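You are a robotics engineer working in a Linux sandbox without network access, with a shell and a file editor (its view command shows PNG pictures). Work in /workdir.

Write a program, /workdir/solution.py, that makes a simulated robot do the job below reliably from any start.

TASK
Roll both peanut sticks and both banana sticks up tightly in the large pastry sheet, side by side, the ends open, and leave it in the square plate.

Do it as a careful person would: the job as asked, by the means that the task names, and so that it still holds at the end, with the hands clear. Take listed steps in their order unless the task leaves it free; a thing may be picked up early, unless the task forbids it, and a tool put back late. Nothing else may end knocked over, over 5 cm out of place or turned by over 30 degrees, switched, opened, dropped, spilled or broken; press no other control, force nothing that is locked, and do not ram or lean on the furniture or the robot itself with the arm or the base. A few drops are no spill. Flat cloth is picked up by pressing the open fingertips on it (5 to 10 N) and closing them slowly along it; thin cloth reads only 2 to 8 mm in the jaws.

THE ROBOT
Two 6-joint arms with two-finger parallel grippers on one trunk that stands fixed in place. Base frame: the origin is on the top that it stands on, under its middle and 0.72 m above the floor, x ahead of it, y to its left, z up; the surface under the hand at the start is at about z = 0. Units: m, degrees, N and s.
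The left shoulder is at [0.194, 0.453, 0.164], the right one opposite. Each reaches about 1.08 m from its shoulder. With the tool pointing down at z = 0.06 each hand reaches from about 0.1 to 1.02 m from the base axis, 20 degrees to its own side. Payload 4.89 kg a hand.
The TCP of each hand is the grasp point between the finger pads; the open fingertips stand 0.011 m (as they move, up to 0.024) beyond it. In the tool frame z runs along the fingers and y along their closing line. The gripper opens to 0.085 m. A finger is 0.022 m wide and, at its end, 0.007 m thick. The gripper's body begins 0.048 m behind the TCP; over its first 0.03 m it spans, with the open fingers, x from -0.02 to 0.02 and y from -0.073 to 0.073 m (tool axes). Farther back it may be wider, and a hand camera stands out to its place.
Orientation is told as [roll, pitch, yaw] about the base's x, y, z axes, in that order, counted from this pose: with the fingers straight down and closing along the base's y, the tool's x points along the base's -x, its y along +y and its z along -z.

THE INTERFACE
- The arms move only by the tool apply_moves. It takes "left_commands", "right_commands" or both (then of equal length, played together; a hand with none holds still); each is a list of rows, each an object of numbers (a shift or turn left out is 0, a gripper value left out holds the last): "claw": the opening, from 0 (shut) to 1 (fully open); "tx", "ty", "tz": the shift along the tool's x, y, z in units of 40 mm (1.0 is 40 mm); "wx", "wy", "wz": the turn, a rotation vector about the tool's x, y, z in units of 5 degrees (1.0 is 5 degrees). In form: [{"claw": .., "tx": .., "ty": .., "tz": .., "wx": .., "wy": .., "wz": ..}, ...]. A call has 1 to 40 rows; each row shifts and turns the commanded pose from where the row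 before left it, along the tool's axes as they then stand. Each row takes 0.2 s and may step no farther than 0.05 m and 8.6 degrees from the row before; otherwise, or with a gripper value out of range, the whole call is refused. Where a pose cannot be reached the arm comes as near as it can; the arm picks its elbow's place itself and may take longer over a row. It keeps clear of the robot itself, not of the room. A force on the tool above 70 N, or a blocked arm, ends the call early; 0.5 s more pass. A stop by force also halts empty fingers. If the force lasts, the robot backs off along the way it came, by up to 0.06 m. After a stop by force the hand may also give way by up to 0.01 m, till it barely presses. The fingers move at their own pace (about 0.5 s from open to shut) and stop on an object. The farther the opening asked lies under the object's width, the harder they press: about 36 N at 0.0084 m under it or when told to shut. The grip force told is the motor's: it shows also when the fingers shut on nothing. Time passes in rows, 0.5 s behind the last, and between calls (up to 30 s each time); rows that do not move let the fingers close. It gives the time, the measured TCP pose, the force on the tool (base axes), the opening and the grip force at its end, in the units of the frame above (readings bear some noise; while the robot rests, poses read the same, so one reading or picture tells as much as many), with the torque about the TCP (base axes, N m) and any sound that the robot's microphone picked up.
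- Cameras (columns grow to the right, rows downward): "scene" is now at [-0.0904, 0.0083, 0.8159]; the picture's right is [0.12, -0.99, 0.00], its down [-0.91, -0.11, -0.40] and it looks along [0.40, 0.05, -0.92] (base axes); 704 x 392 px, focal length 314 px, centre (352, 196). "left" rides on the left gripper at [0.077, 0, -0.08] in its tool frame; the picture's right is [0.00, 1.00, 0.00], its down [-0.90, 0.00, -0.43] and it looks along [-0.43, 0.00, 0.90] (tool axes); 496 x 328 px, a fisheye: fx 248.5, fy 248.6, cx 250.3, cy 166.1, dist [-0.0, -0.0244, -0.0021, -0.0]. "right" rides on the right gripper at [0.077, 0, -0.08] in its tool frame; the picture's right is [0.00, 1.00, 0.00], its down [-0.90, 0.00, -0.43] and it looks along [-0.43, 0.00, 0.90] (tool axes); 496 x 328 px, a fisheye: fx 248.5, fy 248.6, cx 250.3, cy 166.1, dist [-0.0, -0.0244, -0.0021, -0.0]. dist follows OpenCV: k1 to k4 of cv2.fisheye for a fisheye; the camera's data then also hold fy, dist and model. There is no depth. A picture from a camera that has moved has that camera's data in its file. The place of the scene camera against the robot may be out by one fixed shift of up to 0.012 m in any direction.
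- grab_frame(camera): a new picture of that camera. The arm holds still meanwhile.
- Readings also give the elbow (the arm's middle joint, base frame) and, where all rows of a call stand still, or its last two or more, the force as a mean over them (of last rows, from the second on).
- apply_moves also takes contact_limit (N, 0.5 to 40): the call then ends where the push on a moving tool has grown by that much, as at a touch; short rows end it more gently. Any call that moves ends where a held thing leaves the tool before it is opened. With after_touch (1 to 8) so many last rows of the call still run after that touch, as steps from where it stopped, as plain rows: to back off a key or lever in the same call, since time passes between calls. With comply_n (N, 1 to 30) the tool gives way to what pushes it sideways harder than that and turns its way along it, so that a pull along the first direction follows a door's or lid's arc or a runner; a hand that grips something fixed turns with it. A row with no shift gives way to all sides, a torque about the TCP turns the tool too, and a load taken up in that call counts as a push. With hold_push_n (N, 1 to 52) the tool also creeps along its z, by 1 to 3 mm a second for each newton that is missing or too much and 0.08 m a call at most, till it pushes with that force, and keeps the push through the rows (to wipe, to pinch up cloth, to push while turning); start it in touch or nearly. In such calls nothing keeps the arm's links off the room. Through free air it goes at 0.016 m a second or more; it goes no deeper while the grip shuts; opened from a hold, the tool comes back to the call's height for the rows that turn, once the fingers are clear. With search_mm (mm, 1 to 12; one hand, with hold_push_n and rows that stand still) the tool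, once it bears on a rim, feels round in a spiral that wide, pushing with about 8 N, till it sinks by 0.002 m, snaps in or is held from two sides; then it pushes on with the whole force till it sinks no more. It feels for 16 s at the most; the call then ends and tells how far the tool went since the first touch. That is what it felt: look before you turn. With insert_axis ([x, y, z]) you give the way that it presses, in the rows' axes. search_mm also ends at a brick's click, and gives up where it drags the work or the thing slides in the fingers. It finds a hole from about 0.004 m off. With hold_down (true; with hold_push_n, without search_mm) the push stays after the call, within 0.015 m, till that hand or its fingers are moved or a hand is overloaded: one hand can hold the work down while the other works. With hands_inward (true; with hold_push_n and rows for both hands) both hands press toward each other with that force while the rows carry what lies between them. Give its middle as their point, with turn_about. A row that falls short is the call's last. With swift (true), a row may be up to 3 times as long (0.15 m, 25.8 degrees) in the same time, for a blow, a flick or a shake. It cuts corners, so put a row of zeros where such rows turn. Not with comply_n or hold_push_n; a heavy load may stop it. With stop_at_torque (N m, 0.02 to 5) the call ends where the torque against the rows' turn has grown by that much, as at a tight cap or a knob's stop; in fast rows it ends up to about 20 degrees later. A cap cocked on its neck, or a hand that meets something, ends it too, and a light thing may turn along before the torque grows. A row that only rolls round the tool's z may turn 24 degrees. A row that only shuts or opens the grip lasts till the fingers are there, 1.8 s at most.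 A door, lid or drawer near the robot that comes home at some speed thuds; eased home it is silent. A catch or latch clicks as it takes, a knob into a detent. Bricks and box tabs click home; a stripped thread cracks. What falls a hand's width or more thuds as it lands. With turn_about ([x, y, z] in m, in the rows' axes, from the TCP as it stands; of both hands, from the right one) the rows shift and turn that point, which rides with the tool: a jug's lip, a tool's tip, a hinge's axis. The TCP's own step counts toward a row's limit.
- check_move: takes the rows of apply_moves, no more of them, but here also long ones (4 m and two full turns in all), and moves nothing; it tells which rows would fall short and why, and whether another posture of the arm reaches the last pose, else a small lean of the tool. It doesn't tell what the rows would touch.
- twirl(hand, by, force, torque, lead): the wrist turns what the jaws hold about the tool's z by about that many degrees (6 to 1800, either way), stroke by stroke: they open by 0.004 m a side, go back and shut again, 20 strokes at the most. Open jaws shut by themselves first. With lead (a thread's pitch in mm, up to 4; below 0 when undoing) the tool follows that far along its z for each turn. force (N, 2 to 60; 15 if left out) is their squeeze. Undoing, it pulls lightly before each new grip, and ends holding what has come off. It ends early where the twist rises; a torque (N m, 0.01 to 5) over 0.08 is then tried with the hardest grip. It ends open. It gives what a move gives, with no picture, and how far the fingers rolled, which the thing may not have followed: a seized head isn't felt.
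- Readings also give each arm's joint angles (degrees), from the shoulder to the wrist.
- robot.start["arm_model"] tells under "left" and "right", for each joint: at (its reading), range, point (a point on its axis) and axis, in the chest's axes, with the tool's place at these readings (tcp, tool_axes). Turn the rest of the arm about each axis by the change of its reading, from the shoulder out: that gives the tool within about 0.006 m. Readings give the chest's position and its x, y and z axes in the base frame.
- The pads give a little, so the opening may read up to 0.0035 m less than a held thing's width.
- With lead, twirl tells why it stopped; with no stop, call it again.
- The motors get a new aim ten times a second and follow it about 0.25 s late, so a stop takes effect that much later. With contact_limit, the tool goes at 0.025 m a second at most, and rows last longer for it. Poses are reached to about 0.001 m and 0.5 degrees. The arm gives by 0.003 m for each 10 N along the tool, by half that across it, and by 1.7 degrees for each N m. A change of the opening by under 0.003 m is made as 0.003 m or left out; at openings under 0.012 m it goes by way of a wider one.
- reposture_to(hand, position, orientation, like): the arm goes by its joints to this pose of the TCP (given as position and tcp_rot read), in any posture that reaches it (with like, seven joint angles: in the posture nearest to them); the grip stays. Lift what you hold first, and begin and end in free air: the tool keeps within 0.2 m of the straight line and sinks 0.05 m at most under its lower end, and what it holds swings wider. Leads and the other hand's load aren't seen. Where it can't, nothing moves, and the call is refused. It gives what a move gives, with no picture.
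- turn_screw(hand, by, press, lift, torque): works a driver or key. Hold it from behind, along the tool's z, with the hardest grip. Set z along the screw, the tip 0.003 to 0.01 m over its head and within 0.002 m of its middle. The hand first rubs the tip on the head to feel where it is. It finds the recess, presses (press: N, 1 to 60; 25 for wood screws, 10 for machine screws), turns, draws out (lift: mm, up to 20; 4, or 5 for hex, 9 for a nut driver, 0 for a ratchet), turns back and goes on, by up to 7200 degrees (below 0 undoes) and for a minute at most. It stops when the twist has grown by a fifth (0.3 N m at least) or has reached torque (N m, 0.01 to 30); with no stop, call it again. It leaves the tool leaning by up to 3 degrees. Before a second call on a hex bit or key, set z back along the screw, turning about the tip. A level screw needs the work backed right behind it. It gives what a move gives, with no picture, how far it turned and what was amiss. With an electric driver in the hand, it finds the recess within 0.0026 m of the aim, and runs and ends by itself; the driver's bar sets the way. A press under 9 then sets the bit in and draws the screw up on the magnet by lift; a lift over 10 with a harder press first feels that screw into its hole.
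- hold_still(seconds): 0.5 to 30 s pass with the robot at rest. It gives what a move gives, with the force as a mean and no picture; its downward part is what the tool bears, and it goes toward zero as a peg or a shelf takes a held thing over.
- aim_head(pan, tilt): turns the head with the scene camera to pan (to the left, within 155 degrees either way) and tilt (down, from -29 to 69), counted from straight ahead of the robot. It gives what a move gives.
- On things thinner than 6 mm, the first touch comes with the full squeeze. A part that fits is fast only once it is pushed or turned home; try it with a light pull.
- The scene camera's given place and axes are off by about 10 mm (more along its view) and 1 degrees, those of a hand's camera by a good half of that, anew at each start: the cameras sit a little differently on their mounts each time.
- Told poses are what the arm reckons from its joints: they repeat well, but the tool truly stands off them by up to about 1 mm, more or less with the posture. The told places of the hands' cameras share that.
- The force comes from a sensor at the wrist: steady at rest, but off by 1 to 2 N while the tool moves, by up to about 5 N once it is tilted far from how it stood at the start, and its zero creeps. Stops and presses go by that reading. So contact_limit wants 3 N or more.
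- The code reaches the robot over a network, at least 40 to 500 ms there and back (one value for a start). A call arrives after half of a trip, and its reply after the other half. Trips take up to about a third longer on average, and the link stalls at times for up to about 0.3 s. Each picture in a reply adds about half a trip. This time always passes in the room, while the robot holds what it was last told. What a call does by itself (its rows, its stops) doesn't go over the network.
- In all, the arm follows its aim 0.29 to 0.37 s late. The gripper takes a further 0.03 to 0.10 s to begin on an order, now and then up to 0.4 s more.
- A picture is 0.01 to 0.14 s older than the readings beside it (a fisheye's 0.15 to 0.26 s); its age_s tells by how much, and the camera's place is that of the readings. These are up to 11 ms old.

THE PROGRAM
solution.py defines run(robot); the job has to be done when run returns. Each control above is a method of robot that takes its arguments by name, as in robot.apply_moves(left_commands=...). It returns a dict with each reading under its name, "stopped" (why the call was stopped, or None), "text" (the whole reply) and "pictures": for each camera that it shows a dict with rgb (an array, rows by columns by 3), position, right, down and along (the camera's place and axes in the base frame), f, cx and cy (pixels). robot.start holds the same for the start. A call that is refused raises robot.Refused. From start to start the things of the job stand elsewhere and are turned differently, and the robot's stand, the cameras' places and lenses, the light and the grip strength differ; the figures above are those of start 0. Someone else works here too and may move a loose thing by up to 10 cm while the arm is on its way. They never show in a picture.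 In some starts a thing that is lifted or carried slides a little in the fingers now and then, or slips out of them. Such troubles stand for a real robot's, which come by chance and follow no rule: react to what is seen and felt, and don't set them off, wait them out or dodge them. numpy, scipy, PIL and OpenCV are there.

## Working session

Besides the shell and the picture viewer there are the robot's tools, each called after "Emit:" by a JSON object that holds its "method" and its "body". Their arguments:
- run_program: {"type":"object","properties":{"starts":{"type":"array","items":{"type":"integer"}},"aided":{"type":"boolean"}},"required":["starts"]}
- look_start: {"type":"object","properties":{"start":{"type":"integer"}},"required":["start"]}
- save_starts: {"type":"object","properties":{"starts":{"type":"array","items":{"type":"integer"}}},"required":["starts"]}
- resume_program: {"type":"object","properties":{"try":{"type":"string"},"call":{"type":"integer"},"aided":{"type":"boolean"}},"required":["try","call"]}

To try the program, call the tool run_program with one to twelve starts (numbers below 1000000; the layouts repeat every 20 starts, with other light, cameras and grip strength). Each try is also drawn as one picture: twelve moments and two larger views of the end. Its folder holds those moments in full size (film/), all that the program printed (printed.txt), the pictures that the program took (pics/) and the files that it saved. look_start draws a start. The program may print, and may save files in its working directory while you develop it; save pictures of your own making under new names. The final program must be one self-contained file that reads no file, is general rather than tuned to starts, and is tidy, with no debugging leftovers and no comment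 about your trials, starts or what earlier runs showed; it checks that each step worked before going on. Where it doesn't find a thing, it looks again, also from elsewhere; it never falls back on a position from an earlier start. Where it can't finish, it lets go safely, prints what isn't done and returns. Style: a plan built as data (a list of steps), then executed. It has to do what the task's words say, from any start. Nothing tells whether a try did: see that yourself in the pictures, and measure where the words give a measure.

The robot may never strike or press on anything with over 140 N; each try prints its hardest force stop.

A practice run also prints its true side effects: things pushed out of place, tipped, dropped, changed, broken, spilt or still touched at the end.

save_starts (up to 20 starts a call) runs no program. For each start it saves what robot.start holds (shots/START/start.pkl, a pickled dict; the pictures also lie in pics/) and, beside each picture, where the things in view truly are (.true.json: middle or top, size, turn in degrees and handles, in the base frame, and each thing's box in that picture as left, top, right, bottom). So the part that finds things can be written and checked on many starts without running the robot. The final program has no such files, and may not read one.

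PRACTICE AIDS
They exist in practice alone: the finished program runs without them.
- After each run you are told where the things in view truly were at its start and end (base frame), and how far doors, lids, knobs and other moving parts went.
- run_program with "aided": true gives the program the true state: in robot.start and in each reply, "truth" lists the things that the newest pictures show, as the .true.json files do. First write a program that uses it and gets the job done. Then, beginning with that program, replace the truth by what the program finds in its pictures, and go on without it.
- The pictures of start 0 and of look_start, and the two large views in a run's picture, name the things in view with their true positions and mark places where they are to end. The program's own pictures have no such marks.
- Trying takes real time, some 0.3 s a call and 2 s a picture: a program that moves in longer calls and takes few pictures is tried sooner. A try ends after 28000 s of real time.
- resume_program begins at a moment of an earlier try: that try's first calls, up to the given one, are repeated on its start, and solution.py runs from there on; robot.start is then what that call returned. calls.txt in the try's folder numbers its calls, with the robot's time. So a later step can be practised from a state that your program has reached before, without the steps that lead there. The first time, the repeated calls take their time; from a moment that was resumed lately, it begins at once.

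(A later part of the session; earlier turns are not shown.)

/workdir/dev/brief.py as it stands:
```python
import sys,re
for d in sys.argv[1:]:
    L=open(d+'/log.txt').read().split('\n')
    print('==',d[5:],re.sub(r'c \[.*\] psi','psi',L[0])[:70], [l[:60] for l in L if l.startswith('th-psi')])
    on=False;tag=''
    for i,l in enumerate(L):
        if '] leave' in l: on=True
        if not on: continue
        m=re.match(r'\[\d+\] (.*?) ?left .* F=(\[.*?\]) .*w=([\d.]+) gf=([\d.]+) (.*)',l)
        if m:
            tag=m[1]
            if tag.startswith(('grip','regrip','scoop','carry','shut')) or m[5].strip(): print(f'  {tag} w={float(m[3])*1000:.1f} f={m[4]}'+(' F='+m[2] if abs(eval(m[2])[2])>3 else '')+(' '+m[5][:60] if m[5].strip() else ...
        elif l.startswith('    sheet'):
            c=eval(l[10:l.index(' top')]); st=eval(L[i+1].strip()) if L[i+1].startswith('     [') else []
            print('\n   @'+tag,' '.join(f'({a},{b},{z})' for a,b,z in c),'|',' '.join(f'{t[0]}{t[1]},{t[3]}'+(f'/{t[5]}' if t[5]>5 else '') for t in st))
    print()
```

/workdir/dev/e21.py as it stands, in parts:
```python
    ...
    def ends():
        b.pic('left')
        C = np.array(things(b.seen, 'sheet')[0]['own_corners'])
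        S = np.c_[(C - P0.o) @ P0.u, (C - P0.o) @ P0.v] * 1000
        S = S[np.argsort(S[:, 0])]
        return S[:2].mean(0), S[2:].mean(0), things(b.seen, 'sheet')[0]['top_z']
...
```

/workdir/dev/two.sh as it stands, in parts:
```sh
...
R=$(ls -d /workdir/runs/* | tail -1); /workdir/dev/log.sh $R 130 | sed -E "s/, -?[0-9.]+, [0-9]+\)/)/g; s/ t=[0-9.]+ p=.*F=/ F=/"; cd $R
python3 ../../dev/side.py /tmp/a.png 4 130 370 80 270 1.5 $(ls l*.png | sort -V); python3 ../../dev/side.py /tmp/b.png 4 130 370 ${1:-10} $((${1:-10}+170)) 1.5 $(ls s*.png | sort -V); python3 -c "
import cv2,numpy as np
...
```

Emit:
{"method": "run_program", "body": {"starts": [0,1,4,7,8,13,14,15], "aided": true}}

```text
start 0: the program ran to its end; ended at 129 s after 78 calls; force stops 0; side effects: none; picture: runs/038_start0/film.png
truly, at the start (base frame, m): plate top [0.43, -0.151, 0.004], turned 90.0 degrees; large pastry sheet middle [0.181, 0.062, 0.008], its own corners [[0.075, 0.112, 0.008], [0.091, -0.012, 0.008], [0.287, 0.012, 0.008], [0.272, 0.136, 0.008]], 100% lying open; peanut stick middle [0.193, 0.344, 0.012], turned 0.0 degrees; peanut stick middle [0.193, 0.303, 0.012], turned 0.0 degrees; banana stick middle [0.193, 0.262, 0.012], turned 0.0 degrees; banana stick middle [0.193, 0.221, 0.012], turned 0.0 degrees; wide bowl middle [0.412, 0.073, 0.041], turned 90.0 degrees; pastry wrapper middle [0.433, 0.06, 0.011], its own corners [[0.46, 0.041, 0.022], [0.446, 0.085, 0.009], [0.405, 0.077, 0.008], [0.416, 0.039, 0.01]], 100% lying open; pastry wrapper middle [0.448, 0.088, 0.01], its own corners [[0.467, 0.068, 0.02], [0.458, 0.111, 0.027], [0.431, 0.107, 0.004], [0.431, 0.062, 0.004]], 93% lying open; pastry wrapper middle [0.43, 0.066, 0.009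], its own corners [[0.464, 0.048, 0.023], [0.443, 0.091, 0.008], [0.398, 0.084, 0.006], [0.412, 0.042, 0.008]], 100% lying open; pastry wrapper middle [0.434, 0.073, 0.008], its own corners [[0.467, 0.057, 0.022], [0.449, 0.096, 0.011], [0.402, 0.088, 0.006], [0.414, 0.049, 0.008]], 100% lying open; pastry wrapper middle [0.419, 0.066, 0.01], its own corners [[0.455, 0.062, 0.014], [0.427, 0.097, 0.006], [0.385, 0.071, 0.006], [0.407, 0.034, 0.01]], 100% lying open; pastry wrapper middle [0.425, 0.049, 0.008], its own corners [[0.449, 0.033, 0.019], [0.451, 0.071, 0.006], [0.395, 0.065, 0.005], [0.404, 0.028, 0.01]], 100% lying open; pastry wrapper middle [0.416, 0.053, 0.009], its own corners [[0.444, 0.036, 0.015], [0.437, 0.075, 0.008], [0.389, 0.069, 0.005], [0.393, 0.031, 0.01]], 100% lying open; pastry wrapper middle [0.412, 0.064, 0.01], its own corners [[0.441, 0.054, 0.012], [0.425, 0.09, 0.008], [0.386, 0.077, 0.006], [0.403, 0.034, 0.01]], 100% lying open; pastry wrapper middle [0.431, 0.077, 0.007], its own corners [[0.466, 0.066, 0.02], [0.445, 0.106, 0.012], [0.395, 0.085, 0.005], [0.413, 0.05, 0.008]], 100% lying open
truly, at the end (base frame, m): plate top [0.43, -0.151, 0.004], turned 90.0 degrees; large pastry sheet middle [0.416, -0.16, 0.023], its own corners [[0.426, -0.223, 0.011], [0.365, -0.118, 0.015], [0.394, -0.101, 0.038], [0.458, -0.206, 0.039]], 27% lying open; peanut stick middle [0.427, -0.154, 0.013], turned -57.0 degrees; peanut stick middle [0.412, -0.161, 0.013], turned -58.0 degrees; square plate middle [0.43, -0.151, 0.018], turned 90.0 degrees; peanut roll middle [0.464, -0.115, 0.009], turned 123.0 degrees; peanut roll middle [0.471, -0.104, 0.009], turned 123.0 degrees; peanut roll middle [0.48, -0.097, 0.009], turned 123.0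 degrees; peanut roll middle [0.488, -0.091, 0.011], turned 126.0 degrees; pastry wrapper middle [0.416, 0.053, 0.009], its own corners [[0.444, 0.036, 0.015], [0.437, 0.075, 0.008], [0.389, 0.069, 0.005], [0.393, 0.031, 0.01]], 100% lying open; pastry wrapper middle [0.425, 0.049, 0.008], its own corners [[0.449, 0.033, 0.019], [0.451, 0.071, 0.006], [0.395, 0.065, 0.005], [0.404, 0.028, 0.01]], 100% lying open; pastry wrapper middle [0.424, 0.051, 0.006], its own corners [[0.438, 0.029, 0.015], [0.451, 0.065, 0.005], [0.41, 0.076, 0.005], [0.398, 0.037, 0.006]], 100% lying open; wide bowl middle [0.412, 0.073, 0.041], turned 90.0 degrees; pastry wrapper middle [0.412, 0.064, 0.01], its own corners [[0.441, 0.054, 0.012], [0.425, 0.09, 0.008], [0.386, 0.077, 0.006], [0.403, 0.034, 0.01]], 100% lying open; pastry wrapper middle [0.433, 0.06, 0.011], its own corners [[0.46, 0.041, 0.022], [0.446, 0.085, 0.009], [0.405, 0.077, 0.008], [0.416, 0.039, 0.01]], 100% lying open; pastry wrapper middle [0.419, 0.066, 0.01], its own corners [[0.455, 0.062, 0.014], [0.427, 0.097, 0.006], [0.385, 0.071, 0.006], [0.407, 0.034, 0.01]], 100% lying open

start 1: the program ran to its end; ended at 168 s after 74 calls; force stops 0; side effects: none; picture: runs/038_start1/film.png
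truly, at the start (base frame, m): plate top [0.48, -0.151, 0.004], turned 90.0 degrees; large pastry sheet middle [0.267, 0.051, 0.008], its own corners [[0.166, 0.111, 0.008], [0.17, -0.014, 0.008], [0.368, -0.009, 0.008], [0.364, 0.116, 0.008]], 100% lying open; peanut stick middle [0.243, 0.344, 0.012], turned 0.0 degrees; peanut stick middle [0.243, 0.303, 0.012], turned 0.0 degrees; banana stick middle [0.243, 0.262, 0.012], turned 0.0 degrees; banana stick middle [0.243, 0.221, 0.012], turned 0.0 degrees; wide bowl middle [0.462, 0.073, 0.041], turned 90.0 degrees; pastry wrapper middle [0.462, 0.064, 0.01], its own corners [[0.491, 0.054, 0.012], [0.475, 0.09, 0.008], [0.436, 0.077, 0.006], [0.453, 0.034, 0.01]], 100% lying open; pastry wrapper middle [0.466, 0.053, 0.009], its own corners [[0.494, 0.036, 0.015], [0.487, 0.075, 0.008], [0.439, 0.069, 0.005], [0.443, 0.031, 0.01]], 100% lying open; pastry wrapper middle [0.469, 0.066, 0.01], its own corners [[0.505, 0.062, 0.014], [0.477, 0.097, 0.006], [0.435, 0.071, 0.006], [0.457, 0.034, 0.01]], 100% lying open; pastry wrapper middle [0.475, 0.049, 0.008], its own corners [[0.499, 0.033, 0.019], [0.501, 0.071, 0.006], [0.445, 0.065, 0.005], [0.454, 0.028, 0.01]], 100% lying open; pastry wrapper middle [0.483, 0.06, 0.011], its own corners [[0.51, 0.041, 0.022], [0.496, 0.085, 0.009], [0.455, 0.077, 0.008], [0.466, 0.039, 0.01]], 100% lying open; pastry wrapper middle [0.48, 0.066, 0.009], its own corners [[0.514, 0.048, 0.023], [0.493, 0.091, 0.008], [0.448, 0.084, 0.006], [0.462, 0.042, 0.008]], 100% lying open; pastry wrapper middle [0.484, 0.073, 0.008], its own corners [[0.517, 0.057, 0.022], [0.499, 0.096, 0.011], [0.452, 0.088, 0.006], [0.464, 0.049, 0.008]], 100% lying open; pastry wrapper middle [0.481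, 0.077, 0.007], its own corners [[0.516, 0.066, 0.02], [0.495, 0.106, 0.012], [0.445, 0.085, 0.005], [0.463, 0.05, 0.008]], 100% lying open; pastry wrapper middle [0.498, 0.088, 0.01], its own corners [[0.517, 0.068, 0.02], [0.508, 0.111, 0.027], [0.481, 0.107, 0.004], [0.481, 0.062, 0.004]], 93% lying open
truly, at the end (base frame, m): plate top [0.479, -0.151, 0.004], turned 90.0 degrees; large pastry sheet middle [0.468, -0.159, 0.023], its own corners [[0.482, -0.22, 0.015], [0.417, -0.12, 0.015], [0.447, -0.101, 0.037], [0.511, -0.201, 0.036]], 27% lying open; peanut stick middle [0.478, -0.153, 0.013], turned -58.0 degrees; peanut stick middle [0.463, -0.161, 0.013], turned -58.0 degrees; square plate middle [0.479, -0.151, 0.018], turned 90.0 degrees; peanut roll middle [0.514, -0.115, 0.009], turned 123.0 degrees; peanut roll middle [0.521, -0.104, 0.009], turned 123.0 degrees; peanut roll middle [0.53, -0.097, 0.009], turned 123.0 degrees; peanut roll middle [0.538, -0.091, 0.011], turned 126.0 degrees; pastry wrapper middle [0.464, 0.044, 0.006], its own corners [[0.485, 0.035, 0.007], [0.466, 0.072, 0.004], [0.442, 0.052, 0.004], [0.461, 0.019, 0.019]], 100% lying open; pastry wrapper middle [0.466, 0.053, 0.009], its own corners [[0.494, 0.036, 0.015], [0.487, 0.075, 0.008], [0.439, 0.069, 0.005], [0.443, 0.031, 0.01]], 100% lying open; pastry wrapper middle [0.469, 0.049, 0.006], its own corners [[0.476, 0.025, 0.014], [0.495, 0.051, 0.005], [0.464, 0.078, 0.004], [0.441, 0.045, 0.005]], 100% lying open; pastry wrapper middle [0.475, 0.049, 0.008], its own corners [[0.499, 0.033, 0.019], [0.501, 0.071, 0.006], [0.445, 0.065, 0.005], [0.454, 0.028, 0.01]], 100% lying open; wide bowl middle [0.462, 0.073, 0.041], turned 90.0 degrees; pastry wrapper middle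 [0.462, 0.064, 0.01], its own corners [[0.491, 0.054, 0.012], [0.475, 0.09, 0.008], [0.436, 0.077, 0.006], [0.453, 0.034, 0.01]], 100% lying open; pastry wrapper middle [0.483, 0.06, 0.011], its own corners [[0.51, 0.041, 0.022], [0.496, 0.085, 0.009], [0.455, 0.077, 0.008], [0.466, 0.039, 0.01]], 100% lying open

start 4: the program ran to its end; ended at 152 s after 81 calls; force stops 0; side effects: none; picture: runs/038_start4/film.png
truly, at the start (base frame, m): plate top [0.43, -0.151, 0.004], turned 90.0 degrees; large pastry sheet middle [0.199, 0.058, 0.008], its own corners [[0.101, 0.122, 0.008], [0.099, -0.003, 0.008], [0.297, -0.006, 0.008], [0.299, 0.119, 0.008]], 100% lying open; peanut stick middle [0.187, 0.328, 0.012], turned 0.0 degrees; peanut stick middle [0.186, 0.287, 0.012], turned 0.0 degrees; banana stick middle [0.186, 0.246, 0.012], turned 0.0 degrees; banana stick middle [0.186, 0.205, 0.012], turned 0.0 degrees; wide bowl middle [0.412, 0.073, 0.041], turned 90.0 degrees; pastry wrapper middle [0.433, 0.06, 0.011], its own corners [[0.46, 0.041, 0.022], [0.446, 0.085, 0.009], [0.405, 0.077, 0.008], [0.416, 0.039, 0.01]], 100% lying open; pastry wrapper middle [0.448, 0.088, 0.01], its own corners [[0.467, 0.068, 0.02], [0.458, 0.111, 0.027], [0.431, 0.107, 0.004], [0.431, 0.062, 0.004]], 93% lying open; pastry wrapper middle [0.43, 0.066, 0.009], its own corners [[0.464, 0.048, 0.023], [0.443, 0.091, 0.008], [0.398, 0.084, 0.006], [0.412, 0.042, 0.008]], 100% lying open; pastry wrapper middle [0.434, 0.073, 0.008], its own corners [[0.467, 0.057, 0.022], [0.449, 0.096, 0.011], [0.402, 0.088, 0.006], [0.414, 0.049, 0.008]], 100% lying open; pastry wrapper middle [0.425, 0.049, 0.008], its own corners [[0.449, 0.033, 0.019],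 [0.451, 0.071, 0.006], [0.395, 0.065, 0.005], [0.404, 0.028, 0.01]], 100% lying open; pastry wrapper middle [0.419, 0.066, 0.01], its own corners [[0.455, 0.062, 0.014], [0.427, 0.097, 0.006], [0.385, 0.071, 0.006], [0.407, 0.034, 0.01]], 100% lying open; pastry wrapper middle [0.416, 0.053, 0.009], its own corners [[0.444, 0.036, 0.015], [0.437, 0.075, 0.008], [0.389, 0.069, 0.005], [0.393, 0.031, 0.01]], 100% lying open; pastry wrapper middle [0.412, 0.064, 0.01], its own corners [[0.441, 0.054, 0.012], [0.425, 0.09, 0.008], [0.386, 0.077, 0.006], [0.403, 0.034, 0.01]], 100% lying open; pastry wrapper middle [0.431, 0.077, 0.007], its own corners [[0.466, 0.066, 0.02], [0.445, 0.106, 0.012], [0.395, 0.085, 0.005], [0.413, 0.05, 0.008]], 100% lying open
truly, at the end (base frame, m): plate top [0.43, -0.151, 0.004], turned 90.0 degrees; large pastry sheet middle [0.418, -0.159, 0.025], its own corners [[0.429, -0.224, 0.01], [0.363, -0.122, 0.011], [0.402, -0.097, 0.036], [0.466, -0.199, 0.035]], 26% lying open; peanut stick middle [0.428, -0.154, 0.013], turned -57.0 degrees; peanut stick middle [0.413, -0.161, 0.013], turned -57.0 degrees; square plate middle [0.43, -0.151, 0.018], turned 90.0 degrees; peanut roll middle [0.464, -0.115, 0.009], turned 123.0 degrees; peanut roll middle [0.471, -0.104, 0.009], turned 123.0 degrees; peanut roll middle [0.48, -0.097, 0.009], turned 123.0 degrees; peanut roll middle [0.488, -0.091, 0.011], turned 126.0 degrees; pastry wrapper middle [0.414, 0.044, 0.006], its own corners [[0.435, 0.035, 0.007], [0.416, 0.072, 0.004], [0.392, 0.052, 0.004], [0.411, 0.019, 0.019]], 100% lying open; pastry wrapper middle [0.416, 0.053, 0.009], its own corners [[0.444, 0.036, 0.015], [0.437, 0.075, 0.008], [0.389, 0.069, 0.005], [0.393, 0.031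, 0.01]], 100% lying open; pastry wrapper middle [0.419, 0.049, 0.006], its own corners [[0.426, 0.025, 0.014], [0.445, 0.051, 0.005], [0.414, 0.078, 0.004], [0.391, 0.045, 0.005]], 100% lying open; pastry wrapper middle [0.425, 0.049, 0.008], its own corners [[0.449, 0.033, 0.019], [0.451, 0.071, 0.006], [0.395, 0.065, 0.005], [0.404, 0.028, 0.01]], 100% lying open; pastry wrapper middle [0.424, 0.051, 0.006], its own corners [[0.438, 0.029, 0.015], [0.451, 0.065, 0.005], [0.41, 0.076, 0.005], [0.398, 0.037, 0.006]], 100% lying open; wide bowl middle [0.412, 0.073, 0.041], turned 90.0 degrees; pastry wrapper middle [0.408, 0.061, 0.006], its own corners [[0.411, 0.033, 0.009], [0.435, 0.065, 0.006], [0.406, 0.089, 0.004], [0.38, 0.057, 0.004]], 100% lying open

start 7: the program ran to its end; ended at 168 s after 83 calls; force stops 0; side effects: none; picture: runs/038_start7/film.png
truly, at the start (base frame, m): plate top [0.43, -0.151, 0.004], turned 90.0 degrees; large pastry sheet middle [0.184, 0.05, 0.008], its own corners [[0.091, 0.122, 0.008], [0.079, -0.003, 0.008], [0.276, -0.022, 0.008], [0.288, 0.102, 0.008]], 100% lying open; peanut stick middle [0.183, 0.342, 0.012], turned 1.0 degrees; peanut stick middle [0.184, 0.301, 0.012], turned 1.0 degrees; banana stick middle [0.185, 0.26, 0.012], turned 1.0 degrees; banana stick middle [0.186, 0.219, 0.012], turned 1.0 degrees; wide bowl middle [0.412, 0.073, 0.041], turned 90.0 degrees; pastry wrapper middle [0.433, 0.06, 0.011], its own corners [[0.46, 0.041, 0.022], [0.446, 0.085, 0.009], [0.405, 0.077, 0.008], [0.416, 0.039, 0.01]], 100% lying open; pastry wrapper middle [0.43, 0.066, 0.009], its own corners [[0.464, 0.048, 0.023], [0.443, 0.091, 0.008], [0.398, 0.084, 0.006], [0.412, 0.042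, 0.008]], 100% lying open; pastry wrapper middle [0.448, 0.088, 0.01], its own corners [[0.467, 0.068, 0.02], [0.458, 0.111, 0.027], [0.431, 0.107, 0.004], [0.431, 0.062, 0.004]], 93% lying open; pastry wrapper middle [0.425, 0.049, 0.008], its own corners [[0.449, 0.033, 0.019], [0.451, 0.071, 0.006], [0.395, 0.065, 0.005], [0.404, 0.028, 0.01]], 100% lying open; pastry wrapper middle [0.434, 0.073, 0.008], its own corners [[0.467, 0.057, 0.022], [0.449, 0.096, 0.011], [0.402, 0.088, 0.006], [0.414, 0.049, 0.008]], 100% lying open; pastry wrapper middle [0.419, 0.066, 0.01], its own corners [[0.455, 0.062, 0.014], [0.427, 0.097, 0.006], [0.385, 0.071, 0.006], [0.407, 0.034, 0.01]], 100% lying open; pastry wrapper middle [0.416, 0.053, 0.009], its own corners [[0.444, 0.036, 0.015], [0.437, 0.075, 0.008], [0.389, 0.069, 0.005], [0.393, 0.031, 0.01]], 100% lying open; pastry wrapper middle [0.412, 0.064, 0.01], its own corners [[0.441, 0.054, 0.012], [0.425, 0.09, 0.008], [0.386, 0.077, 0.006], [0.403, 0.034, 0.01]], 100% lying open; pastry wrapper middle [0.431, 0.077, 0.007], its own corners [[0.466, 0.066, 0.02], [0.445, 0.106, 0.012], [0.395, 0.085, 0.005], [0.413, 0.05, 0.008]], 100% lying open
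truly, at the end (base frame, m): plate top [0.43, -0.151, 0.004], turned 90.0 degrees; large pastry sheet middle [0.417, -0.158, 0.024], its own corners [[0.425, -0.222, 0.011], [0.365, -0.122, 0.013], [0.399, -0.097, 0.036], [0.464, -0.201, 0.037]], 27% lying open; peanut stick middle [0.427, -0.151, 0.013], turned -57.0 degrees; peanut stick middle [0.413, -0.16, 0.013], turned -57.0 degrees; square plate middle [0.43, -0.151, 0.018], turned 90.0 degrees; peanut roll middle [0.464, -0.115, 0.009], turned 123.0 degrees; peanut roll middle [0.471, -0.104, 0.009], turned 123.0 degrees; peanut roll middle [0.48, -0.097, 0.009], turned 123.0 degrees; peanut roll middle [0.488, -0.091, 0.011], turned 126.0 degrees; pastry wrapper middle [0.414, 0.044, 0.006], its own corners [[0.435, 0.035, 0.007], [0.416, 0.072, 0.004], [0.392, 0.052, 0.004], [0.411, 0.019, 0.019]], 100% lying open; pastry wrapper middle [0.416, 0.053, 0.009], its own corners [[0.444, 0.036, 0.015], [0.437, 0.075, 0.008], [0.389, 0.069, 0.005], [0.393, 0.031, 0.01]], 100% lying open; pastry wrapper middle [0.419, 0.049, 0.006], its own corners [[0.426, 0.025, 0.014], [0.445, 0.051, 0.005], [0.414, 0.078, 0.004], [0.391, 0.045, 0.005]], 100% lying open; pastry wrapper middle [0.425, 0.049, 0.008], its own corners [[0.449, 0.033, 0.019], [0.451, 0.071, 0.006], [0.395, 0.065, 0.005], [0.404, 0.028, 0.01]], 100% lying open; pastry wrapper middle [0.424, 0.051, 0.006], its own corners [[0.438, 0.029, 0.015], [0.451, 0.065, 0.005], [0.41, 0.076, 0.005], [0.398, 0.037, 0.006]], 100% lying open; wide bowl middle [0.412, 0.073, 0.041], turned 90.0 degrees; pastry wrapper middle [0.408, 0.061, 0.006], its own corners [[0.411, 0.033, 0.009], [0.435, 0.065, 0.006], [0.406, 0.089, 0.004], [0.38, 0.057, 0.004]], 100% lying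 open

start 8: the program ran to its end; ended at 133 s after 69 calls; force stops 0; side effects: none; picture: runs/038_start8/film.png
truly, at the start (base frame, m): plate top [0.48, -0.151, 0.004], turned 90.0 degrees; large pastry sheet middle [0.246, 0.063, 0.008], its own corners [[0.151, 0.132, 0.008], [0.143, 0.007, 0.008], [0.341, -0.005, 0.008], [0.348, 0.12, 0.008]], 100% lying open; peanut stick middle [0.243, 0.344, 0.012], turned 0.0 degrees; peanut stick middle [0.243, 0.303, 0.012], turned 0.0 degrees; banana stick middle [0.243, 0.262, 0.012], turned 0.0 degrees; banana stick middle [0.243, 0.221, 0.012], turned 0.0 degrees; wide bowl middle [0.462, 0.073, 0.041], turned 90.0 degrees; pastry wrapper middle [0.483, 0.06, 0.011], its own corners [[0.51, 0.041, 0.022], [0.496, 0.085, 0.009], [0.455, 0.077, 0.008], [0.466, 0.039, 0.01]], 100% lying open; pastry wrapper middle [0.466, 0.053, 0.009], its own corners [[0.494, 0.036, 0.015], [0.487, 0.075, 0.008], [0.439, 0.069, 0.005], [0.443, 0.031, 0.01]], 100% lying open; pastry wrapper middle [0.462, 0.064, 0.01], its own corners [[0.491, 0.054, 0.012], [0.475, 0.09, 0.008], [0.436, 0.077, 0.006], [0.453, 0.034, 0.01]], 100% lying open; pastry wrapper middle [0.475, 0.049, 0.008], its own corners [[0.499, 0.033, 0.019], [0.501, 0.071, 0.006], [0.445, 0.065, 0.005], [0.454, 0.028, 0.01]], 100% lying open; pastry wrapper middle [0.469, 0.066, 0.01], its own corners [[0.505, 0.062, 0.014], [0.477, 0.097, 0.006], [0.435, 0.071, 0.006], [0.457, 0.034, 0.01]], 100% lying open; pastry wrapper middle [0.48, 0.066, 0.009], its own corners [[0.514, 0.048, 0.023], [0.493, 0.091, 0.008], [0.448, 0.084, 0.006], [0.462, 0.042, 0.008]], 100% lying open; pastry wrapper middle [0.462, 0.068, 0.009], its own corners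 [[0.487, 0.051, 0.011], [0.484, 0.094, 0.006], [0.439, 0.082, 0.006], [0.437, 0.043, 0.006]], 100% lying open; pastry wrapper middle [0.484, 0.073, 0.008], its own corners [[0.517, 0.057, 0.022], [0.499, 0.096, 0.011], [0.452, 0.088, 0.006], [0.464, 0.049, 0.008]], 100% lying open; pastry wrapper middle [0.481, 0.077, 0.007], its own corners [[0.516, 0.066, 0.02], [0.495, 0.106, 0.012], [0.445, 0.085, 0.005], [0.463, 0.05, 0.008]], 100% lying open
truly, at the end (base frame, m): large pastry sheet middle [0.467, -0.158, 0.024], its own corners [[0.475, -0.22, 0.01], [0.415, -0.119, 0.014], [0.449, -0.097, 0.036], [0.514, -0.202, 0.036]], 27% lying open; peanut stick middle [0.478, -0.154, 0.013], turned -57.0 degrees; peanut stick middle [0.462, -0.16, 0.013], turned -57.0 degrees; square plate middle [0.48, -0.151, 0.018], turned 90.0 degrees; peanut roll middle [0.514, -0.115, 0.009], turned 123.0 degrees; peanut roll middle [0.521, -0.104, 0.009], turned 123.0 degrees; peanut roll middle [0.53, -0.097, 0.009], turned 123.0 degrees; peanut roll middle [0.538, -0.091, 0.011], turned 126.0 degrees; pastry wrapper middle [0.464, 0.044, 0.006], its own corners [[0.485, 0.035, 0.007], [0.466, 0.072, 0.004], [0.442, 0.052, 0.004], [0.461, 0.019, 0.019]], 100% lying open; pastry wrapper middle [0.466, 0.053, 0.009], its own corners [[0.494, 0.036, 0.015], [0.487, 0.075, 0.008], [0.439, 0.069, 0.005], [0.443, 0.031, 0.01]], 100% lying open; pastry wrapper middle [0.469, 0.049, 0.006], its own corners [[0.476, 0.025, 0.014], [0.495, 0.051, 0.005], [0.464, 0.078, 0.004], [0.441, 0.045, 0.005]], 100% lying open; pastry wrapper middle [0.475, 0.049, 0.008], its own corners [[0.499, 0.033, 0.019], [0.501, 0.071, 0.006], [0.445, 0.065, 0.005], [0.454, 0.028, 0.01]], 100% lying open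; pastry wrapper middle [0.474, 0.051, 0.006], its own corners [[0.488, 0.029, 0.015], [0.501, 0.065, 0.005], [0.46, 0.076, 0.005], [0.448, 0.037, 0.006]], 100% lying open; wide bowl middle [0.462, 0.073, 0.041], turned 90.0 degrees; pastry wrapper middle [0.462, 0.064, 0.01], its own corners [[0.491, 0.054, 0.012], [0.475, 0.09, 0.008], [0.436, 0.077, 0.006], [0.453, 0.034, 0.01]], 100% lying open; pastry wrapper middle [0.483, 0.06, 0.011], its own corners [[0.51, 0.041, 0.022], [0.496, 0.085, 0.009], [0.455, 0.077, 0.008], [0.466, 0.039, 0.01]], 100% lying open

start 13: the program ran to its end; ended at 151 s after 81 calls; force stops 0; side effects: none; picture: runs/038_start13/film.png
truly, at the start (base frame, m): plate top [0.43, -0.251, 0.004], turned 90.0 degrees; large pastry sheet middle [0.221, -0.03, 0.008], its own corners [[0.122, 0.032, 0.008], [0.122, -0.092, 0.008], [0.32, -0.092, 0.008], [0.32, 0.032, 0.008]], 100% lying open; peanut stick middle [0.193, 0.244, 0.012], turned 0.0 degrees; peanut stick middle [0.193, 0.203, 0.012], turned 0.0 degrees; banana stick middle [0.193, 0.162, 0.012], turned 0.0 degrees; banana stick middle [0.193, 0.121, 0.012], turned 0.0 degrees; wide bowl middle [0.412, -0.027, 0.041], turned 90.0 degrees; pastry wrapper middle [0.448, -0.012, 0.01], its own corners [[0.467, -0.032, 0.02], [0.458, 0.011, 0.027], [0.431, 0.007, 0.004], [0.431, -0.038, 0.004]], 93% lying open; pastry wrapper middle [0.433, -0.04, 0.011], its own corners [[0.46, -0.059, 0.022], [0.446, -0.015, 0.009], [0.405, -0.023, 0.008], [0.416, -0.061, 0.01]], 100% lying open; pastry wrapper middle [0.434, -0.027, 0.008], its own corners [[0.467, -0.043, 0.022], [0.449, -0.004, 0.011], [0.402, -0.012, 0.006], [0.414, -0.051, 0.008]], 100%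 lying open; pastry wrapper middle [0.43, -0.034, 0.009], its own corners [[0.464, -0.052, 0.023], [0.443, -0.009, 0.008], [0.398, -0.016, 0.006], [0.412, -0.058, 0.008]], 100% lying open; pastry wrapper middle [0.419, -0.034, 0.01], its own corners [[0.455, -0.038, 0.014], [0.427, -0.003, 0.006], [0.385, -0.029, 0.006], [0.407, -0.066, 0.01]], 100% lying open; pastry wrapper middle [0.431, -0.023, 0.007], its own corners [[0.466, -0.034, 0.02], [0.445, 0.006, 0.012], [0.395, -0.015, 0.005], [0.413, -0.05, 0.008]], 100% lying open; pastry wrapper middle [0.412, -0.036, 0.01], its own corners [[0.441, -0.046, 0.012], [0.425, -0.01, 0.008], [0.386, -0.023, 0.006], [0.403, -0.066, 0.01]], 100% lying open; pastry wrapper middle [0.412, -0.032, 0.009], its own corners [[0.437, -0.049, 0.011], [0.434, -0.006, 0.006], [0.389, -0.018, 0.006], [0.387, -0.057, 0.006]], 100% lying open; pastry wrapper middle [0.416, -0.047, 0.009], its own corners [[0.444, -0.064, 0.015], [0.437, -0.025, 0.008], [0.389, -0.031, 0.005], [0.393, -0.069, 0.01]], 100% lying open
truly, at the end (base frame, m): plate top [0.429, -0.251, 0.004], turned 90.0 degrees; large pastry sheet middle [0.417, -0.259, 0.017], its own corners [[0.431, -0.322, 0.008], [0.37, -0.22, 0.011], [0.388, -0.207, 0.005], [0.429, -0.306, 0.034]], 30% lying open; peanut stick middle [0.426, -0.255, 0.013], turned -57.0 degrees; peanut stick middle [0.412, -0.264, 0.013], turned -57.0 degrees; banana stick middle [0.412, -0.263, 0.03], turned -58.0 degrees; square plate middle [0.429, -0.251, 0.018], turned 90.0 degrees; peanut roll middle [0.464, -0.215, 0.009], turned 123.0 degrees; peanut roll middle [0.471, -0.204, 0.009], turned 123.0 degrees; peanut roll middle [0.48, -0.197, 0.009], turned 123.0 degrees; peanut roll middle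 [0.488, -0.191, 0.011], turned 126.0 degrees; pastry wrapper middle [0.416, -0.047, 0.009], its own corners [[0.444, -0.064, 0.015], [0.437, -0.025, 0.008], [0.389, -0.031, 0.005], [0.393, -0.069, 0.01]], 100% lying open; pastry wrapper middle [0.419, -0.051, 0.006], its own corners [[0.426, -0.075, 0.014], [0.445, -0.049, 0.005], [0.414, -0.022, 0.004], [0.391, -0.055, 0.005]], 100% lying open; pastry wrapper middle [0.425, -0.051, 0.008], its own corners [[0.449, -0.067, 0.019], [0.451, -0.029, 0.006], [0.395, -0.035, 0.005], [0.404, -0.072, 0.01]], 100% lying open; pastry wrapper middle [0.424, -0.049, 0.006], its own corners [[0.438, -0.071, 0.015], [0.451, -0.035, 0.005], [0.41, -0.024, 0.005], [0.398, -0.063, 0.006]], 100% lying open; wide bowl middle [0.412, -0.027, 0.041], turned 90.0 degrees; pastry wrapper middle [0.412, -0.036, 0.01], its own corners [[0.441, -0.046, 0.012], [0.425, -0.01, 0.008], [0.386, -0.023, 0.006], [0.403, -0.066, 0.01]], 100% lying open

start 14: the program ran to its end; ended at 130 s after 75 calls; force stops 0; side effects: none; picture: runs/038_start14/film.png
truly, at the start (base frame, m): plate top [0.43, -0.251, 0.004], turned 90.0 degrees; large pastry sheet middle [0.203, -0.035, 0.008], its own corners [[0.104, 0.028, 0.008], [0.103, -0.097, 0.008], [0.301, -0.098, 0.008], [0.302, 0.027, 0.008]], 100% lying open; peanut stick middle [0.193, 0.244, 0.012], turned 0.0 degrees; peanut stick middle [0.193, 0.203, 0.012], turned 0.0 degrees; banana stick middle [0.193, 0.162, 0.012], turned 0.0 degrees; banana stick middle [0.193, 0.121, 0.012], turned 0.0 degrees; wide bowl middle [0.412, -0.027, 0.041], turned 90.0 degrees; pastry wrapper middle [0.448, -0.012, 0.01], its own corners [[0.467, -0.032, 0.02], [0.458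, 0.011, 0.027], [0.431, 0.007, 0.004], [0.431, -0.038, 0.004]], 93% lying open; pastry wrapper middle [0.433, -0.04, 0.011], its own corners [[0.46, -0.059, 0.022], [0.446, -0.015, 0.009], [0.405, -0.023, 0.008], [0.416, -0.061, 0.01]], 100% lying open; pastry wrapper middle [0.434, -0.027, 0.008], its own corners [[0.467, -0.043, 0.022], [0.449, -0.004, 0.011], [0.402, -0.012, 0.006], [0.414, -0.051, 0.008]], 100% lying open; pastry wrapper middle [0.43, -0.034, 0.009], its own corners [[0.464, -0.052, 0.023], [0.443, -0.009, 0.008], [0.398, -0.016, 0.006], [0.412, -0.058, 0.008]], 100% lying open; pastry wrapper middle [0.431, -0.023, 0.007], its own corners [[0.466, -0.034, 0.02], [0.445, 0.006, 0.012], [0.395, -0.015, 0.005], [0.413, -0.05, 0.008]], 100% lying open; pastry wrapper middle [0.419, -0.034, 0.01], its own corners [[0.455, -0.038, 0.014], [0.427, -0.003, 0.006], [0.385, -0.029, 0.006], [0.407, -0.066, 0.01]], 100% lying open; pastry wrapper middle [0.412, -0.036, 0.01], its own corners [[0.441, -0.046, 0.012], [0.425, -0.01, 0.008], [0.386, -0.023, 0.006], [0.403, -0.066, 0.01]], 100% lying open; pastry wrapper middle [0.412, -0.032, 0.009], its own corners [[0.437, -0.049, 0.011], [0.434, -0.006, 0.006], [0.389, -0.018, 0.006], [0.387, -0.057, 0.006]], 100% lying open; pastry wrapper middle [0.425, -0.051, 0.008], its own corners [[0.449, -0.067, 0.019], [0.451, -0.029, 0.006], [0.395, -0.035, 0.005], [0.404, -0.072, 0.01]], 100% lying open
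truly, at the end (base frame, m): plate top [0.43, -0.251, 0.004], turned 90.0 degrees; large pastry sheet middle [0.416, -0.26, 0.025], its own corners [[0.429, -0.323, 0.017], [0.369, -0.219, 0.016], [0.397, -0.2, 0.043], [0.431, -0.314, 0.034]], 25% lying open; peanut stick middle [0.426, -0.253, 0.013], turned -57.0 degrees; peanut stick middle [0.412, -0.261, 0.013], turned -57.0 degrees; banana stick middle [0.427, -0.253, 0.029], turned -58.0 degrees; square plate middle [0.43, -0.251, 0.018], turned 90.0 degrees; peanut roll middle [0.464, -0.215, 0.009], turned 123.0 degrees; peanut roll middle [0.471, -0.204, 0.009], turned 123.0 degrees; peanut roll middle [0.48, -0.197, 0.009], turned 123.0 degrees; peanut roll middle [0.488, -0.191, 0.011], turned 126.0 degrees; pastry wrapper middle [0.414, -0.056, 0.006], its own corners [[0.435, -0.065, 0.007], [0.416, -0.028, 0.004], [0.392, -0.048, 0.004], [0.411, -0.081, 0.019]], 100% lying open; pastry wrapper middle [0.416, -0.047, 0.009], its own corners [[0.444, -0.064, 0.015], [0.437, -0.025, 0.008], [0.389, -0.031, 0.005], [0.393, -0.069, 0.01]], 100% lying open; pastry wrapper middle [0.419, -0.051, 0.006], its own corners [[0.426, -0.075, 0.014], [0.445, -0.049, 0.005], [0.414, -0.022, 0.004], [0.391, -0.055, 0.005]], 100% lying open; pastry wrapper middle [0.425, -0.051, 0.008], its own corners [[0.449, -0.067, 0.019], [0.451, -0.029, 0.006], [0.395, -0.035, 0.005], [0.404, -0.072, 0.01]], 100% lying open; wide bowl middle [0.412, -0.027, 0.041], turned 90.0 degrees; pastry wrapper middle [0.408, -0.039, 0.006], its own corners [[0.411, -0.067, 0.009], [0.435, -0.035, 0.006], [0.406, -0.011, 0.004], [0.38, -0.043, 0.004]], 100% lying open

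start 15: the program ran to its end; ended at 121 s after 74 calls; force stops 0; side effects: none; picture: runs/038_start15/film.png
truly, at the start (base frame, m): plate top [0.48, -0.201, 0.004], turned 90.0 degrees; large pastry sheet middle [0.235, -0.013, 0.008], its own corners [[0.158, 0.075, 0.008], [0.122, -0.045, 0.008], [0.312, -0.102, 0.008], [0.348, 0.018, 0.008]], 100% lying open; peanut stick middle [0.243, 0.294, 0.012], turned 0.0 degrees; peanut stick middle [0.243, 0.253, 0.012], turned 0.0 degrees; banana stick middle [0.243, 0.212, 0.012], turned 0.0 degrees; banana stick middle [0.243, 0.171, 0.012], turned 0.0 degrees; wide bowl middle [0.462, 0.023, 0.041], turned 90.0 degrees; peanut middle [0.43, 0.148, 0.023], turned 103.0 degrees; peanut middle [0.444, 0.139, 0.021], turned -14.0 degrees; pastry wrapper middle [0.462, 0.014, 0.01], its own corners [[0.491, 0.004, 0.012], [0.475, 0.04, 0.008], [0.436, 0.027, 0.006], [0.453, -0.016, 0.01]], 100% lying open; pastry brush middle [0.245, 0.44, 0.006], turned -94.0 degrees; pastry wrapper middle [0.469, 0.016, 0.01], its own corners [[0.505, 0.012, 0.014], [0.477, 0.047, 0.006], [0.435, 0.021, 0.006], [0.457, -0.016, 0.01]], 100% lying open; peanut middle [0.431, 0.158, 0.023], turned 95.0 degrees; peanut middle [0.463, 0.134, 0.02], turned 14.0 degrees; peanut middle [0.449, 0.153, 0.023], turned -28.0 degrees; pastry wrapper middle [0.466, 0.003, 0.009], its own corners [[0.494, -0.014, 0.015], [0.487, 0.025, 0.008], [0.439, 0.019, 0.005], [0.443, -0.019, 0.01]], 100% lying open
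truly, at the end (base frame, m): plate top [0.479, -0.201, 0.004], turned 90.0 degrees; large pastry sheet middle [0.469, -0.21, 0.026], its own corners [[0.48, -0.272, 0.023], [0.411, -0.181, 0.035], [0.45, -0.151, 0.032], [0.519, -0.251, 0.033]], 26% lying open; peanut stick middle [0.476, -0.203, 0.013], turned -57.0 degrees; peanut stick middle [0.464, -0.214, 0.013], turned -57.0 degrees; square plate middle [0.479, -0.201, 0.018], turned 90.0 degrees; peanut roll middle [0.514, -0.165, 0.009], turned 123.0 degrees; peanut roll middle [0.521, -0.154, 0.009], turned 123.0 degrees; peanut roll middle [0.53, -0.147, 0.009], turned 123.0 degrees; peanut roll middle [0.538, -0.141, 0.011], turned 126.0 degrees; pastry wrapper middle [0.464, -0.006, 0.006], its own corners [[0.485, -0.015, 0.007], [0.466, 0.022, 0.004], [0.442, 0.002, 0.004], [0.461, -0.031, 0.019]], 100% lying open; pastry wrapper middle [0.466, 0.003, 0.009], its own corners [[0.494, -0.014, 0.015], [0.487, 0.025, 0.008], [0.439, 0.019, 0.005], [0.443, -0.019, 0.01]], 100% lying open; pastry wrapper middle [0.469, -0.001, 0.006], its own corners [[0.476, -0.025, 0.014], [0.495, 0.001, 0.005], [0.464, 0.028, 0.004], [0.441, -0.005, 0.005]], 100% lying open; pastry wrapper middle [0.475, -0.001, 0.008], its own corners [[0.499, -0.017, 0.019], [0.501, 0.021, 0.006], [0.445, 0.015, 0.005], [0.454, -0.022, 0.01]], 100% lying open; pastry wrapper middle [0.474, 0.001, 0.006], its own corners [[0.488, -0.021, 0.015], [0.501, 0.015, 0.005], [0.46, 0.026, 0.005], [0.448, -0.013, 0.006]], 100% lying open; wide bowl middle [0.462, 0.023, 0.041], turned 90.0 degrees; pastry wrapper middle [0.462, 0.014, 0.01], its own corners [[0.491, 0.004, 0.012], [0.475, 0.04, 0.008], [0.436, 0.027, 0.006], [0.453, -0.016, 0.01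]], 100% lying open
```

```bash
cd /workdir; python3 dev/brief.py runs/038_* | cut -c1-330; grep -h -E "\] (twist|drag) " runs/038_*/log.txt | sed -E 's/ rows.* t=/ t=/; s/ p=.*F=/ F=/; s/ T=.*//' | tr '\n' ';' | cut -c1-1500; cat > dev/ends.sh <<'E'
#!/bin/bash
# ends.sh RUN: end views of all its starts
cd /workdir/runs; python3 - "$@" <<'P'
import sys,glob,cv2,numpy as np,os
names=sys.argv[2:] or ['v_foldA','v_foldB','v_end','s50']
rows=[]
for d in sorted(glob.glob(sys.argv[1]+'_*'),key=lambda s:int(s.split('start')[1])):
    r=[]
    for n in names:
        im=cv2.imread(f'{d}/{n}.png')
        im=np.zeros((220,180,3),np.uint8) if im is None else np.ascontiguousarray(im[::-1,::-1][60:280,155:335])
        cv2.putText(im,d.split('start')[1]+' '+n,(3,14),0,0.45,(0,255,255),1); r.append(im)
    rows.append(np.vstack(r))
cv2.imwrite('/tmp/a.png',np.hstack(rows))
P
E
chmod +x dev/ends.sh; dev/ends.sh 038 v_crimp v_stack1 v_foldA v_foldB v_end s50
```

```text
== 038_start0 layout 0 psi 6.945967620762811 a 70 both 0 ['th-psi 90.4 overhang 12.8', 'th-psi 90.4 overhang 13.2', 'th-psi 109.8 overhang 6.2', 'th-psi 92.2 overhang 13.7']
  scoop w=1.0 f=35.8;
   @ (196,-61,18) (195,61,20) (99,62,40) (102,-61,43) | p94,17 p78,17 b95,33 b78,33
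  shut w=1.8 f=36.3;
   @ (151,58,24) (147,-62,23) (100,-61,41) (101,61,41) | p104,17 p120,17 b104,33 b120,33
  grip w=34.7 f=4.0;  regrip 32.4 w=34.7 f=9.3;  carry w=34.7 f=9.6;
   @release (31,58,11) (25,-63,15) (-9,-62,38) (-6,61,39) | p-8,13 p9,13 b-9,29 b8,29

== 038_start1 layout 1 psi 1.4465556865739149 a 70 both 1 ['th-psi 92.2 overhang 12.2', 'th-psi 92.7 overhang 12.4', 'th-psi 91.8 overhang 13.6', 'th-psi 91.9 overhang 10.6']
  shut w=1.7 f=38.6;
   @ (187,-57,34) (193,59,25) (101,60,40) (102,-58,39) | p95,17 p78,17 b95,33 b78,33
  shut w=1.2 f=38.5;
   @ (149,58,23) (147,-59,23) (99,-59,41) (100,60,40) | p103,17 p119,17 b103,33 b119,33
  grip w=34.8 f=8.7;  carry w=35.1 f=8.7;
   @release (24,59,15) (24,-60,15) (-12,-60,37) (-11,59,36) | p-9,13 p8,13 b-11,29 b6,29

== 038_start13 layout 13 psi 0.0 a 70 both 1 ['th-psi 93.7 overhang 13.0', 'th-psi 94.1 overhang 13.5', 'th-psi 95.0 overhang 13.5', 'th-psi 92.3 overhang 13.5', 'th-psi 91.9 overhang 11.0']
  shut w=1.7 f=35.7;
   @ (189,-58,30) (194,60,23) (104,60,39) (95,-59,61) | p95,17 p79,17 b95,33 b79,33
  shut w=1.3 f=35.6;
   @ (145,60,20) (141,-59,16) (141,-66,9) (124,48,41) | p102,17 p119,17 b102,33 b119,33
  grip w=34.4 f=4.8;  regrip 32.6 w=34.4 f=5.8;  regrip 32.1 w=34.4 f=6.7;  carry w=34.4 f=7.1;
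   @release (26,60,8) (21,-59,11) (-1,-60,5) (19,46,34) | p-6,13 p10,13 b-6,30 b10,30

== 038_start14 layout 14 psi -0.2893701634405993 a 67 both 0 ['th-psi 84.3 overhang 11.6', 'th-psi 83.8 overhang 13.0', 'th-psi 95.3 overhang 11.5', 'th-psi 92.6 overhang 12.5']
  scoop w=1.7 f=25.9;
   @ (186,-58,29) (188,60,23) (96,58,52) (70,-56,67) | p91,17 p74,17 b91,33 b74,33
  shut w=1.3 f=25.8;
   @ (148,60,27) (147,-61,24) (106,-60,47) (140,52,41) | p107,17 p123,17 b107,33 b124,33
  grip w=34.9 f=5.4;  regrip 32.8 w=34.9 f=7.1;  carry w=34.9 f=7.5;
   @release (28,60,17) (22,-60,16) (-12,-61,43) (21,53,34) | p-8,13 p9,13 b-8,29 b8,29

== 038_start15 layout 15 psi -16.69924423399362 a 70 both 0 ['th-psi 91.4 overhang 12.8', 'th-psi 90.9 overhang 13.0', 'th-psi 98.9 overhang 11.2', 'th-psi 92.4 overhang 13.4']
  scoop w=1.2 f=44.6;
   @ (198,-61,16) (195,61,21) (102,62,41) (103,-62,40) | p94,17 p78,17 b94,33 b78,33
  shut w=1.2 f=44.8;
   @ (146,61,17) (147,-60,18) (98,-63,41) (98,62,41) | p104,17 p120,17 b104,33 b120,33
  grip w=36.0 f=14.7;  carry w=34.8 f=8.2;
   @release (27,60,23) (35,-54,35) (-14,-58,32) (-17,63,33) | p-8,13/90 p8,13/90 b-8,29/90 b8,29/90

== 038_start4 layout 4 psi -0.8680514497455434 a 67 both 1 ['th-psi 93.2 overhang 13.4', 'th-psi 93.6 overhang 14.1', 'th-psi 99.2 overhang 11.8', 'th-psi 92.7 overhang 12.9', 'th-psi 93.3 overhang 9.5']
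  shut w=1.2 f=37.5;
   @ (196,-61,18) (195,61,19) (98,60,40) (98,-59,39) | p92,17 p75,17 b92,33 b75,33
  shut w=1.6 f=37.8;
   @ (150,61,17) (151,-61,18) (101,-60,40) (101,60,41) | p106,17 p123,17 b106,33 b123,33
  grip w=35.2 f=8.2;  carry w=35.2 f=8.4;
   @release (29,61,10) (28,-61,11) (-18,-61,36) (-16,60,35) | p-9,13 p8,13 b-10,29 b7,29

== 038_start7 layout 7 psi -5.796968619070013 a 70 both 1 ['th-psi 87.5 overhang 13.7', 'th-psi 87.5 overhang 14.8', 'th-psi 94.4 overhang 13.9', 'th-psi 91.2 overhang 13.9', 'th-psi 93.0 overhang 12.0']
  shut w=1.7 f=22.7;
   @ (196,-60,18) (193,58,28) (101,61,41) (101,-60,40) | p94,17 p78,17 b94,33 b78,33
  shut w=1.7 f=23.0;
   @ (148,58,19) (146,-59,19) (101,-62,41) (99,59,41) | p104,17 p120,17 b104,33 b121,33
  grip w=34.8 f=4.6;  regrip 32.6 w=34.8 f=6.6;  carry w=34.8 f=6.0;
   @release (31,57,11) (27,-60,13) (-15,-62,36) (-13,60,37) | p-9,13 p7,13 b-9,29 b7,29

== 038_start8 layout 8 psi -3.485791183122135 a 67 both 0 ['th-psi 79.0 overhang 9.5', 'th-psi 79.1 overhang 13.8', 'th-psi 89.3 overhang 14.1']
  scoop w=1.2 f=43.8;
   @ (191,-57,27) (196,60,19) (93,62,42) (95,-61,42) | p91,17 p74,17 b91,33 b74,33
  shut w=1.2 f=44.3;
   @ (149,57,16) (148,-61,19) (105,-62,41) (103,60,41) | p107,17 p123,17 b106,33 b123,33
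  grip w=34.8 f=10.0;  carry w=34.8 f=10.5;
   @release (30,55,10) (25,-62,14) (-15,-62,36) (-13,61,36) | p-9,13 p8,13 b-9,29 b8,29

[10] twist left t=21.5 real=30.5 F=[0.9, 0.7, 5.7];[21] twist left t=44.4 real=64.3 F=[-0.1, -0.2, 7.2];[27] drag left t=53.1 real=20.2 F=[-1.8, 0.5, 6.7];[10] twist left t=28.6 real=42.6 F=[0.6, 1.9, 5.5];[21] twist left t=56.4 real=77.5 F=[-0.7, 1.9, 6.0];[10] twist left t=22.0 real=39.3 F=[1.1, 0.4, 5.8];[21] twist left t=46.5 real=65.5 F=[-2.7, 0.4, 6.0];[27] drag left t=56.1 real=21.2 F=[-2.8, -1.5, 5.7];[10] twist left t=21.3 real=36.4 F=[4.4, 0.1, 5.7];[21] twist left t=44.5 real=66.2 F=[-1.8, -0.6, 5.6];[27] drag left t=53.5 real=20.0 F=[0.7, 0.2, 3.8];[10] twist left t=19.5 real=34.1 F=[0.2, 1.5, 6.1];[21] twist left t=41.7 real=64.6 F=[-2.1, 0.1, 5.8];[27] drag left t=50.1 real=20.3 F=[-0.4, 0.6, 6.6];[10] twist left t=23.0 real=38.1 F=[1.1, -0.1, 6.4];[21] twist left t=47.8 real=64.6 F=[-1.9, -0.1, 5.8];[27] drag left t=57.5 real=17.9 F=[-2.6, 1.2, 7.4];[10] twist left t=24.5 real=32.1 F=[-0.2, -0.3, 3.3];[21] twist left t=50.8 real=69.0 F=[-0.6, -0.5, 4.5];[27] drag left t=61.6 real=22.6 F=[-1.8, 0.0, 6.8];[10] twist left t=25.2 real=34.3 F=[2.0, -0.9, 5.9];[21] twist left t=51.2 real=59.2 F=[-0.3, 0.1, 6.4];
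```

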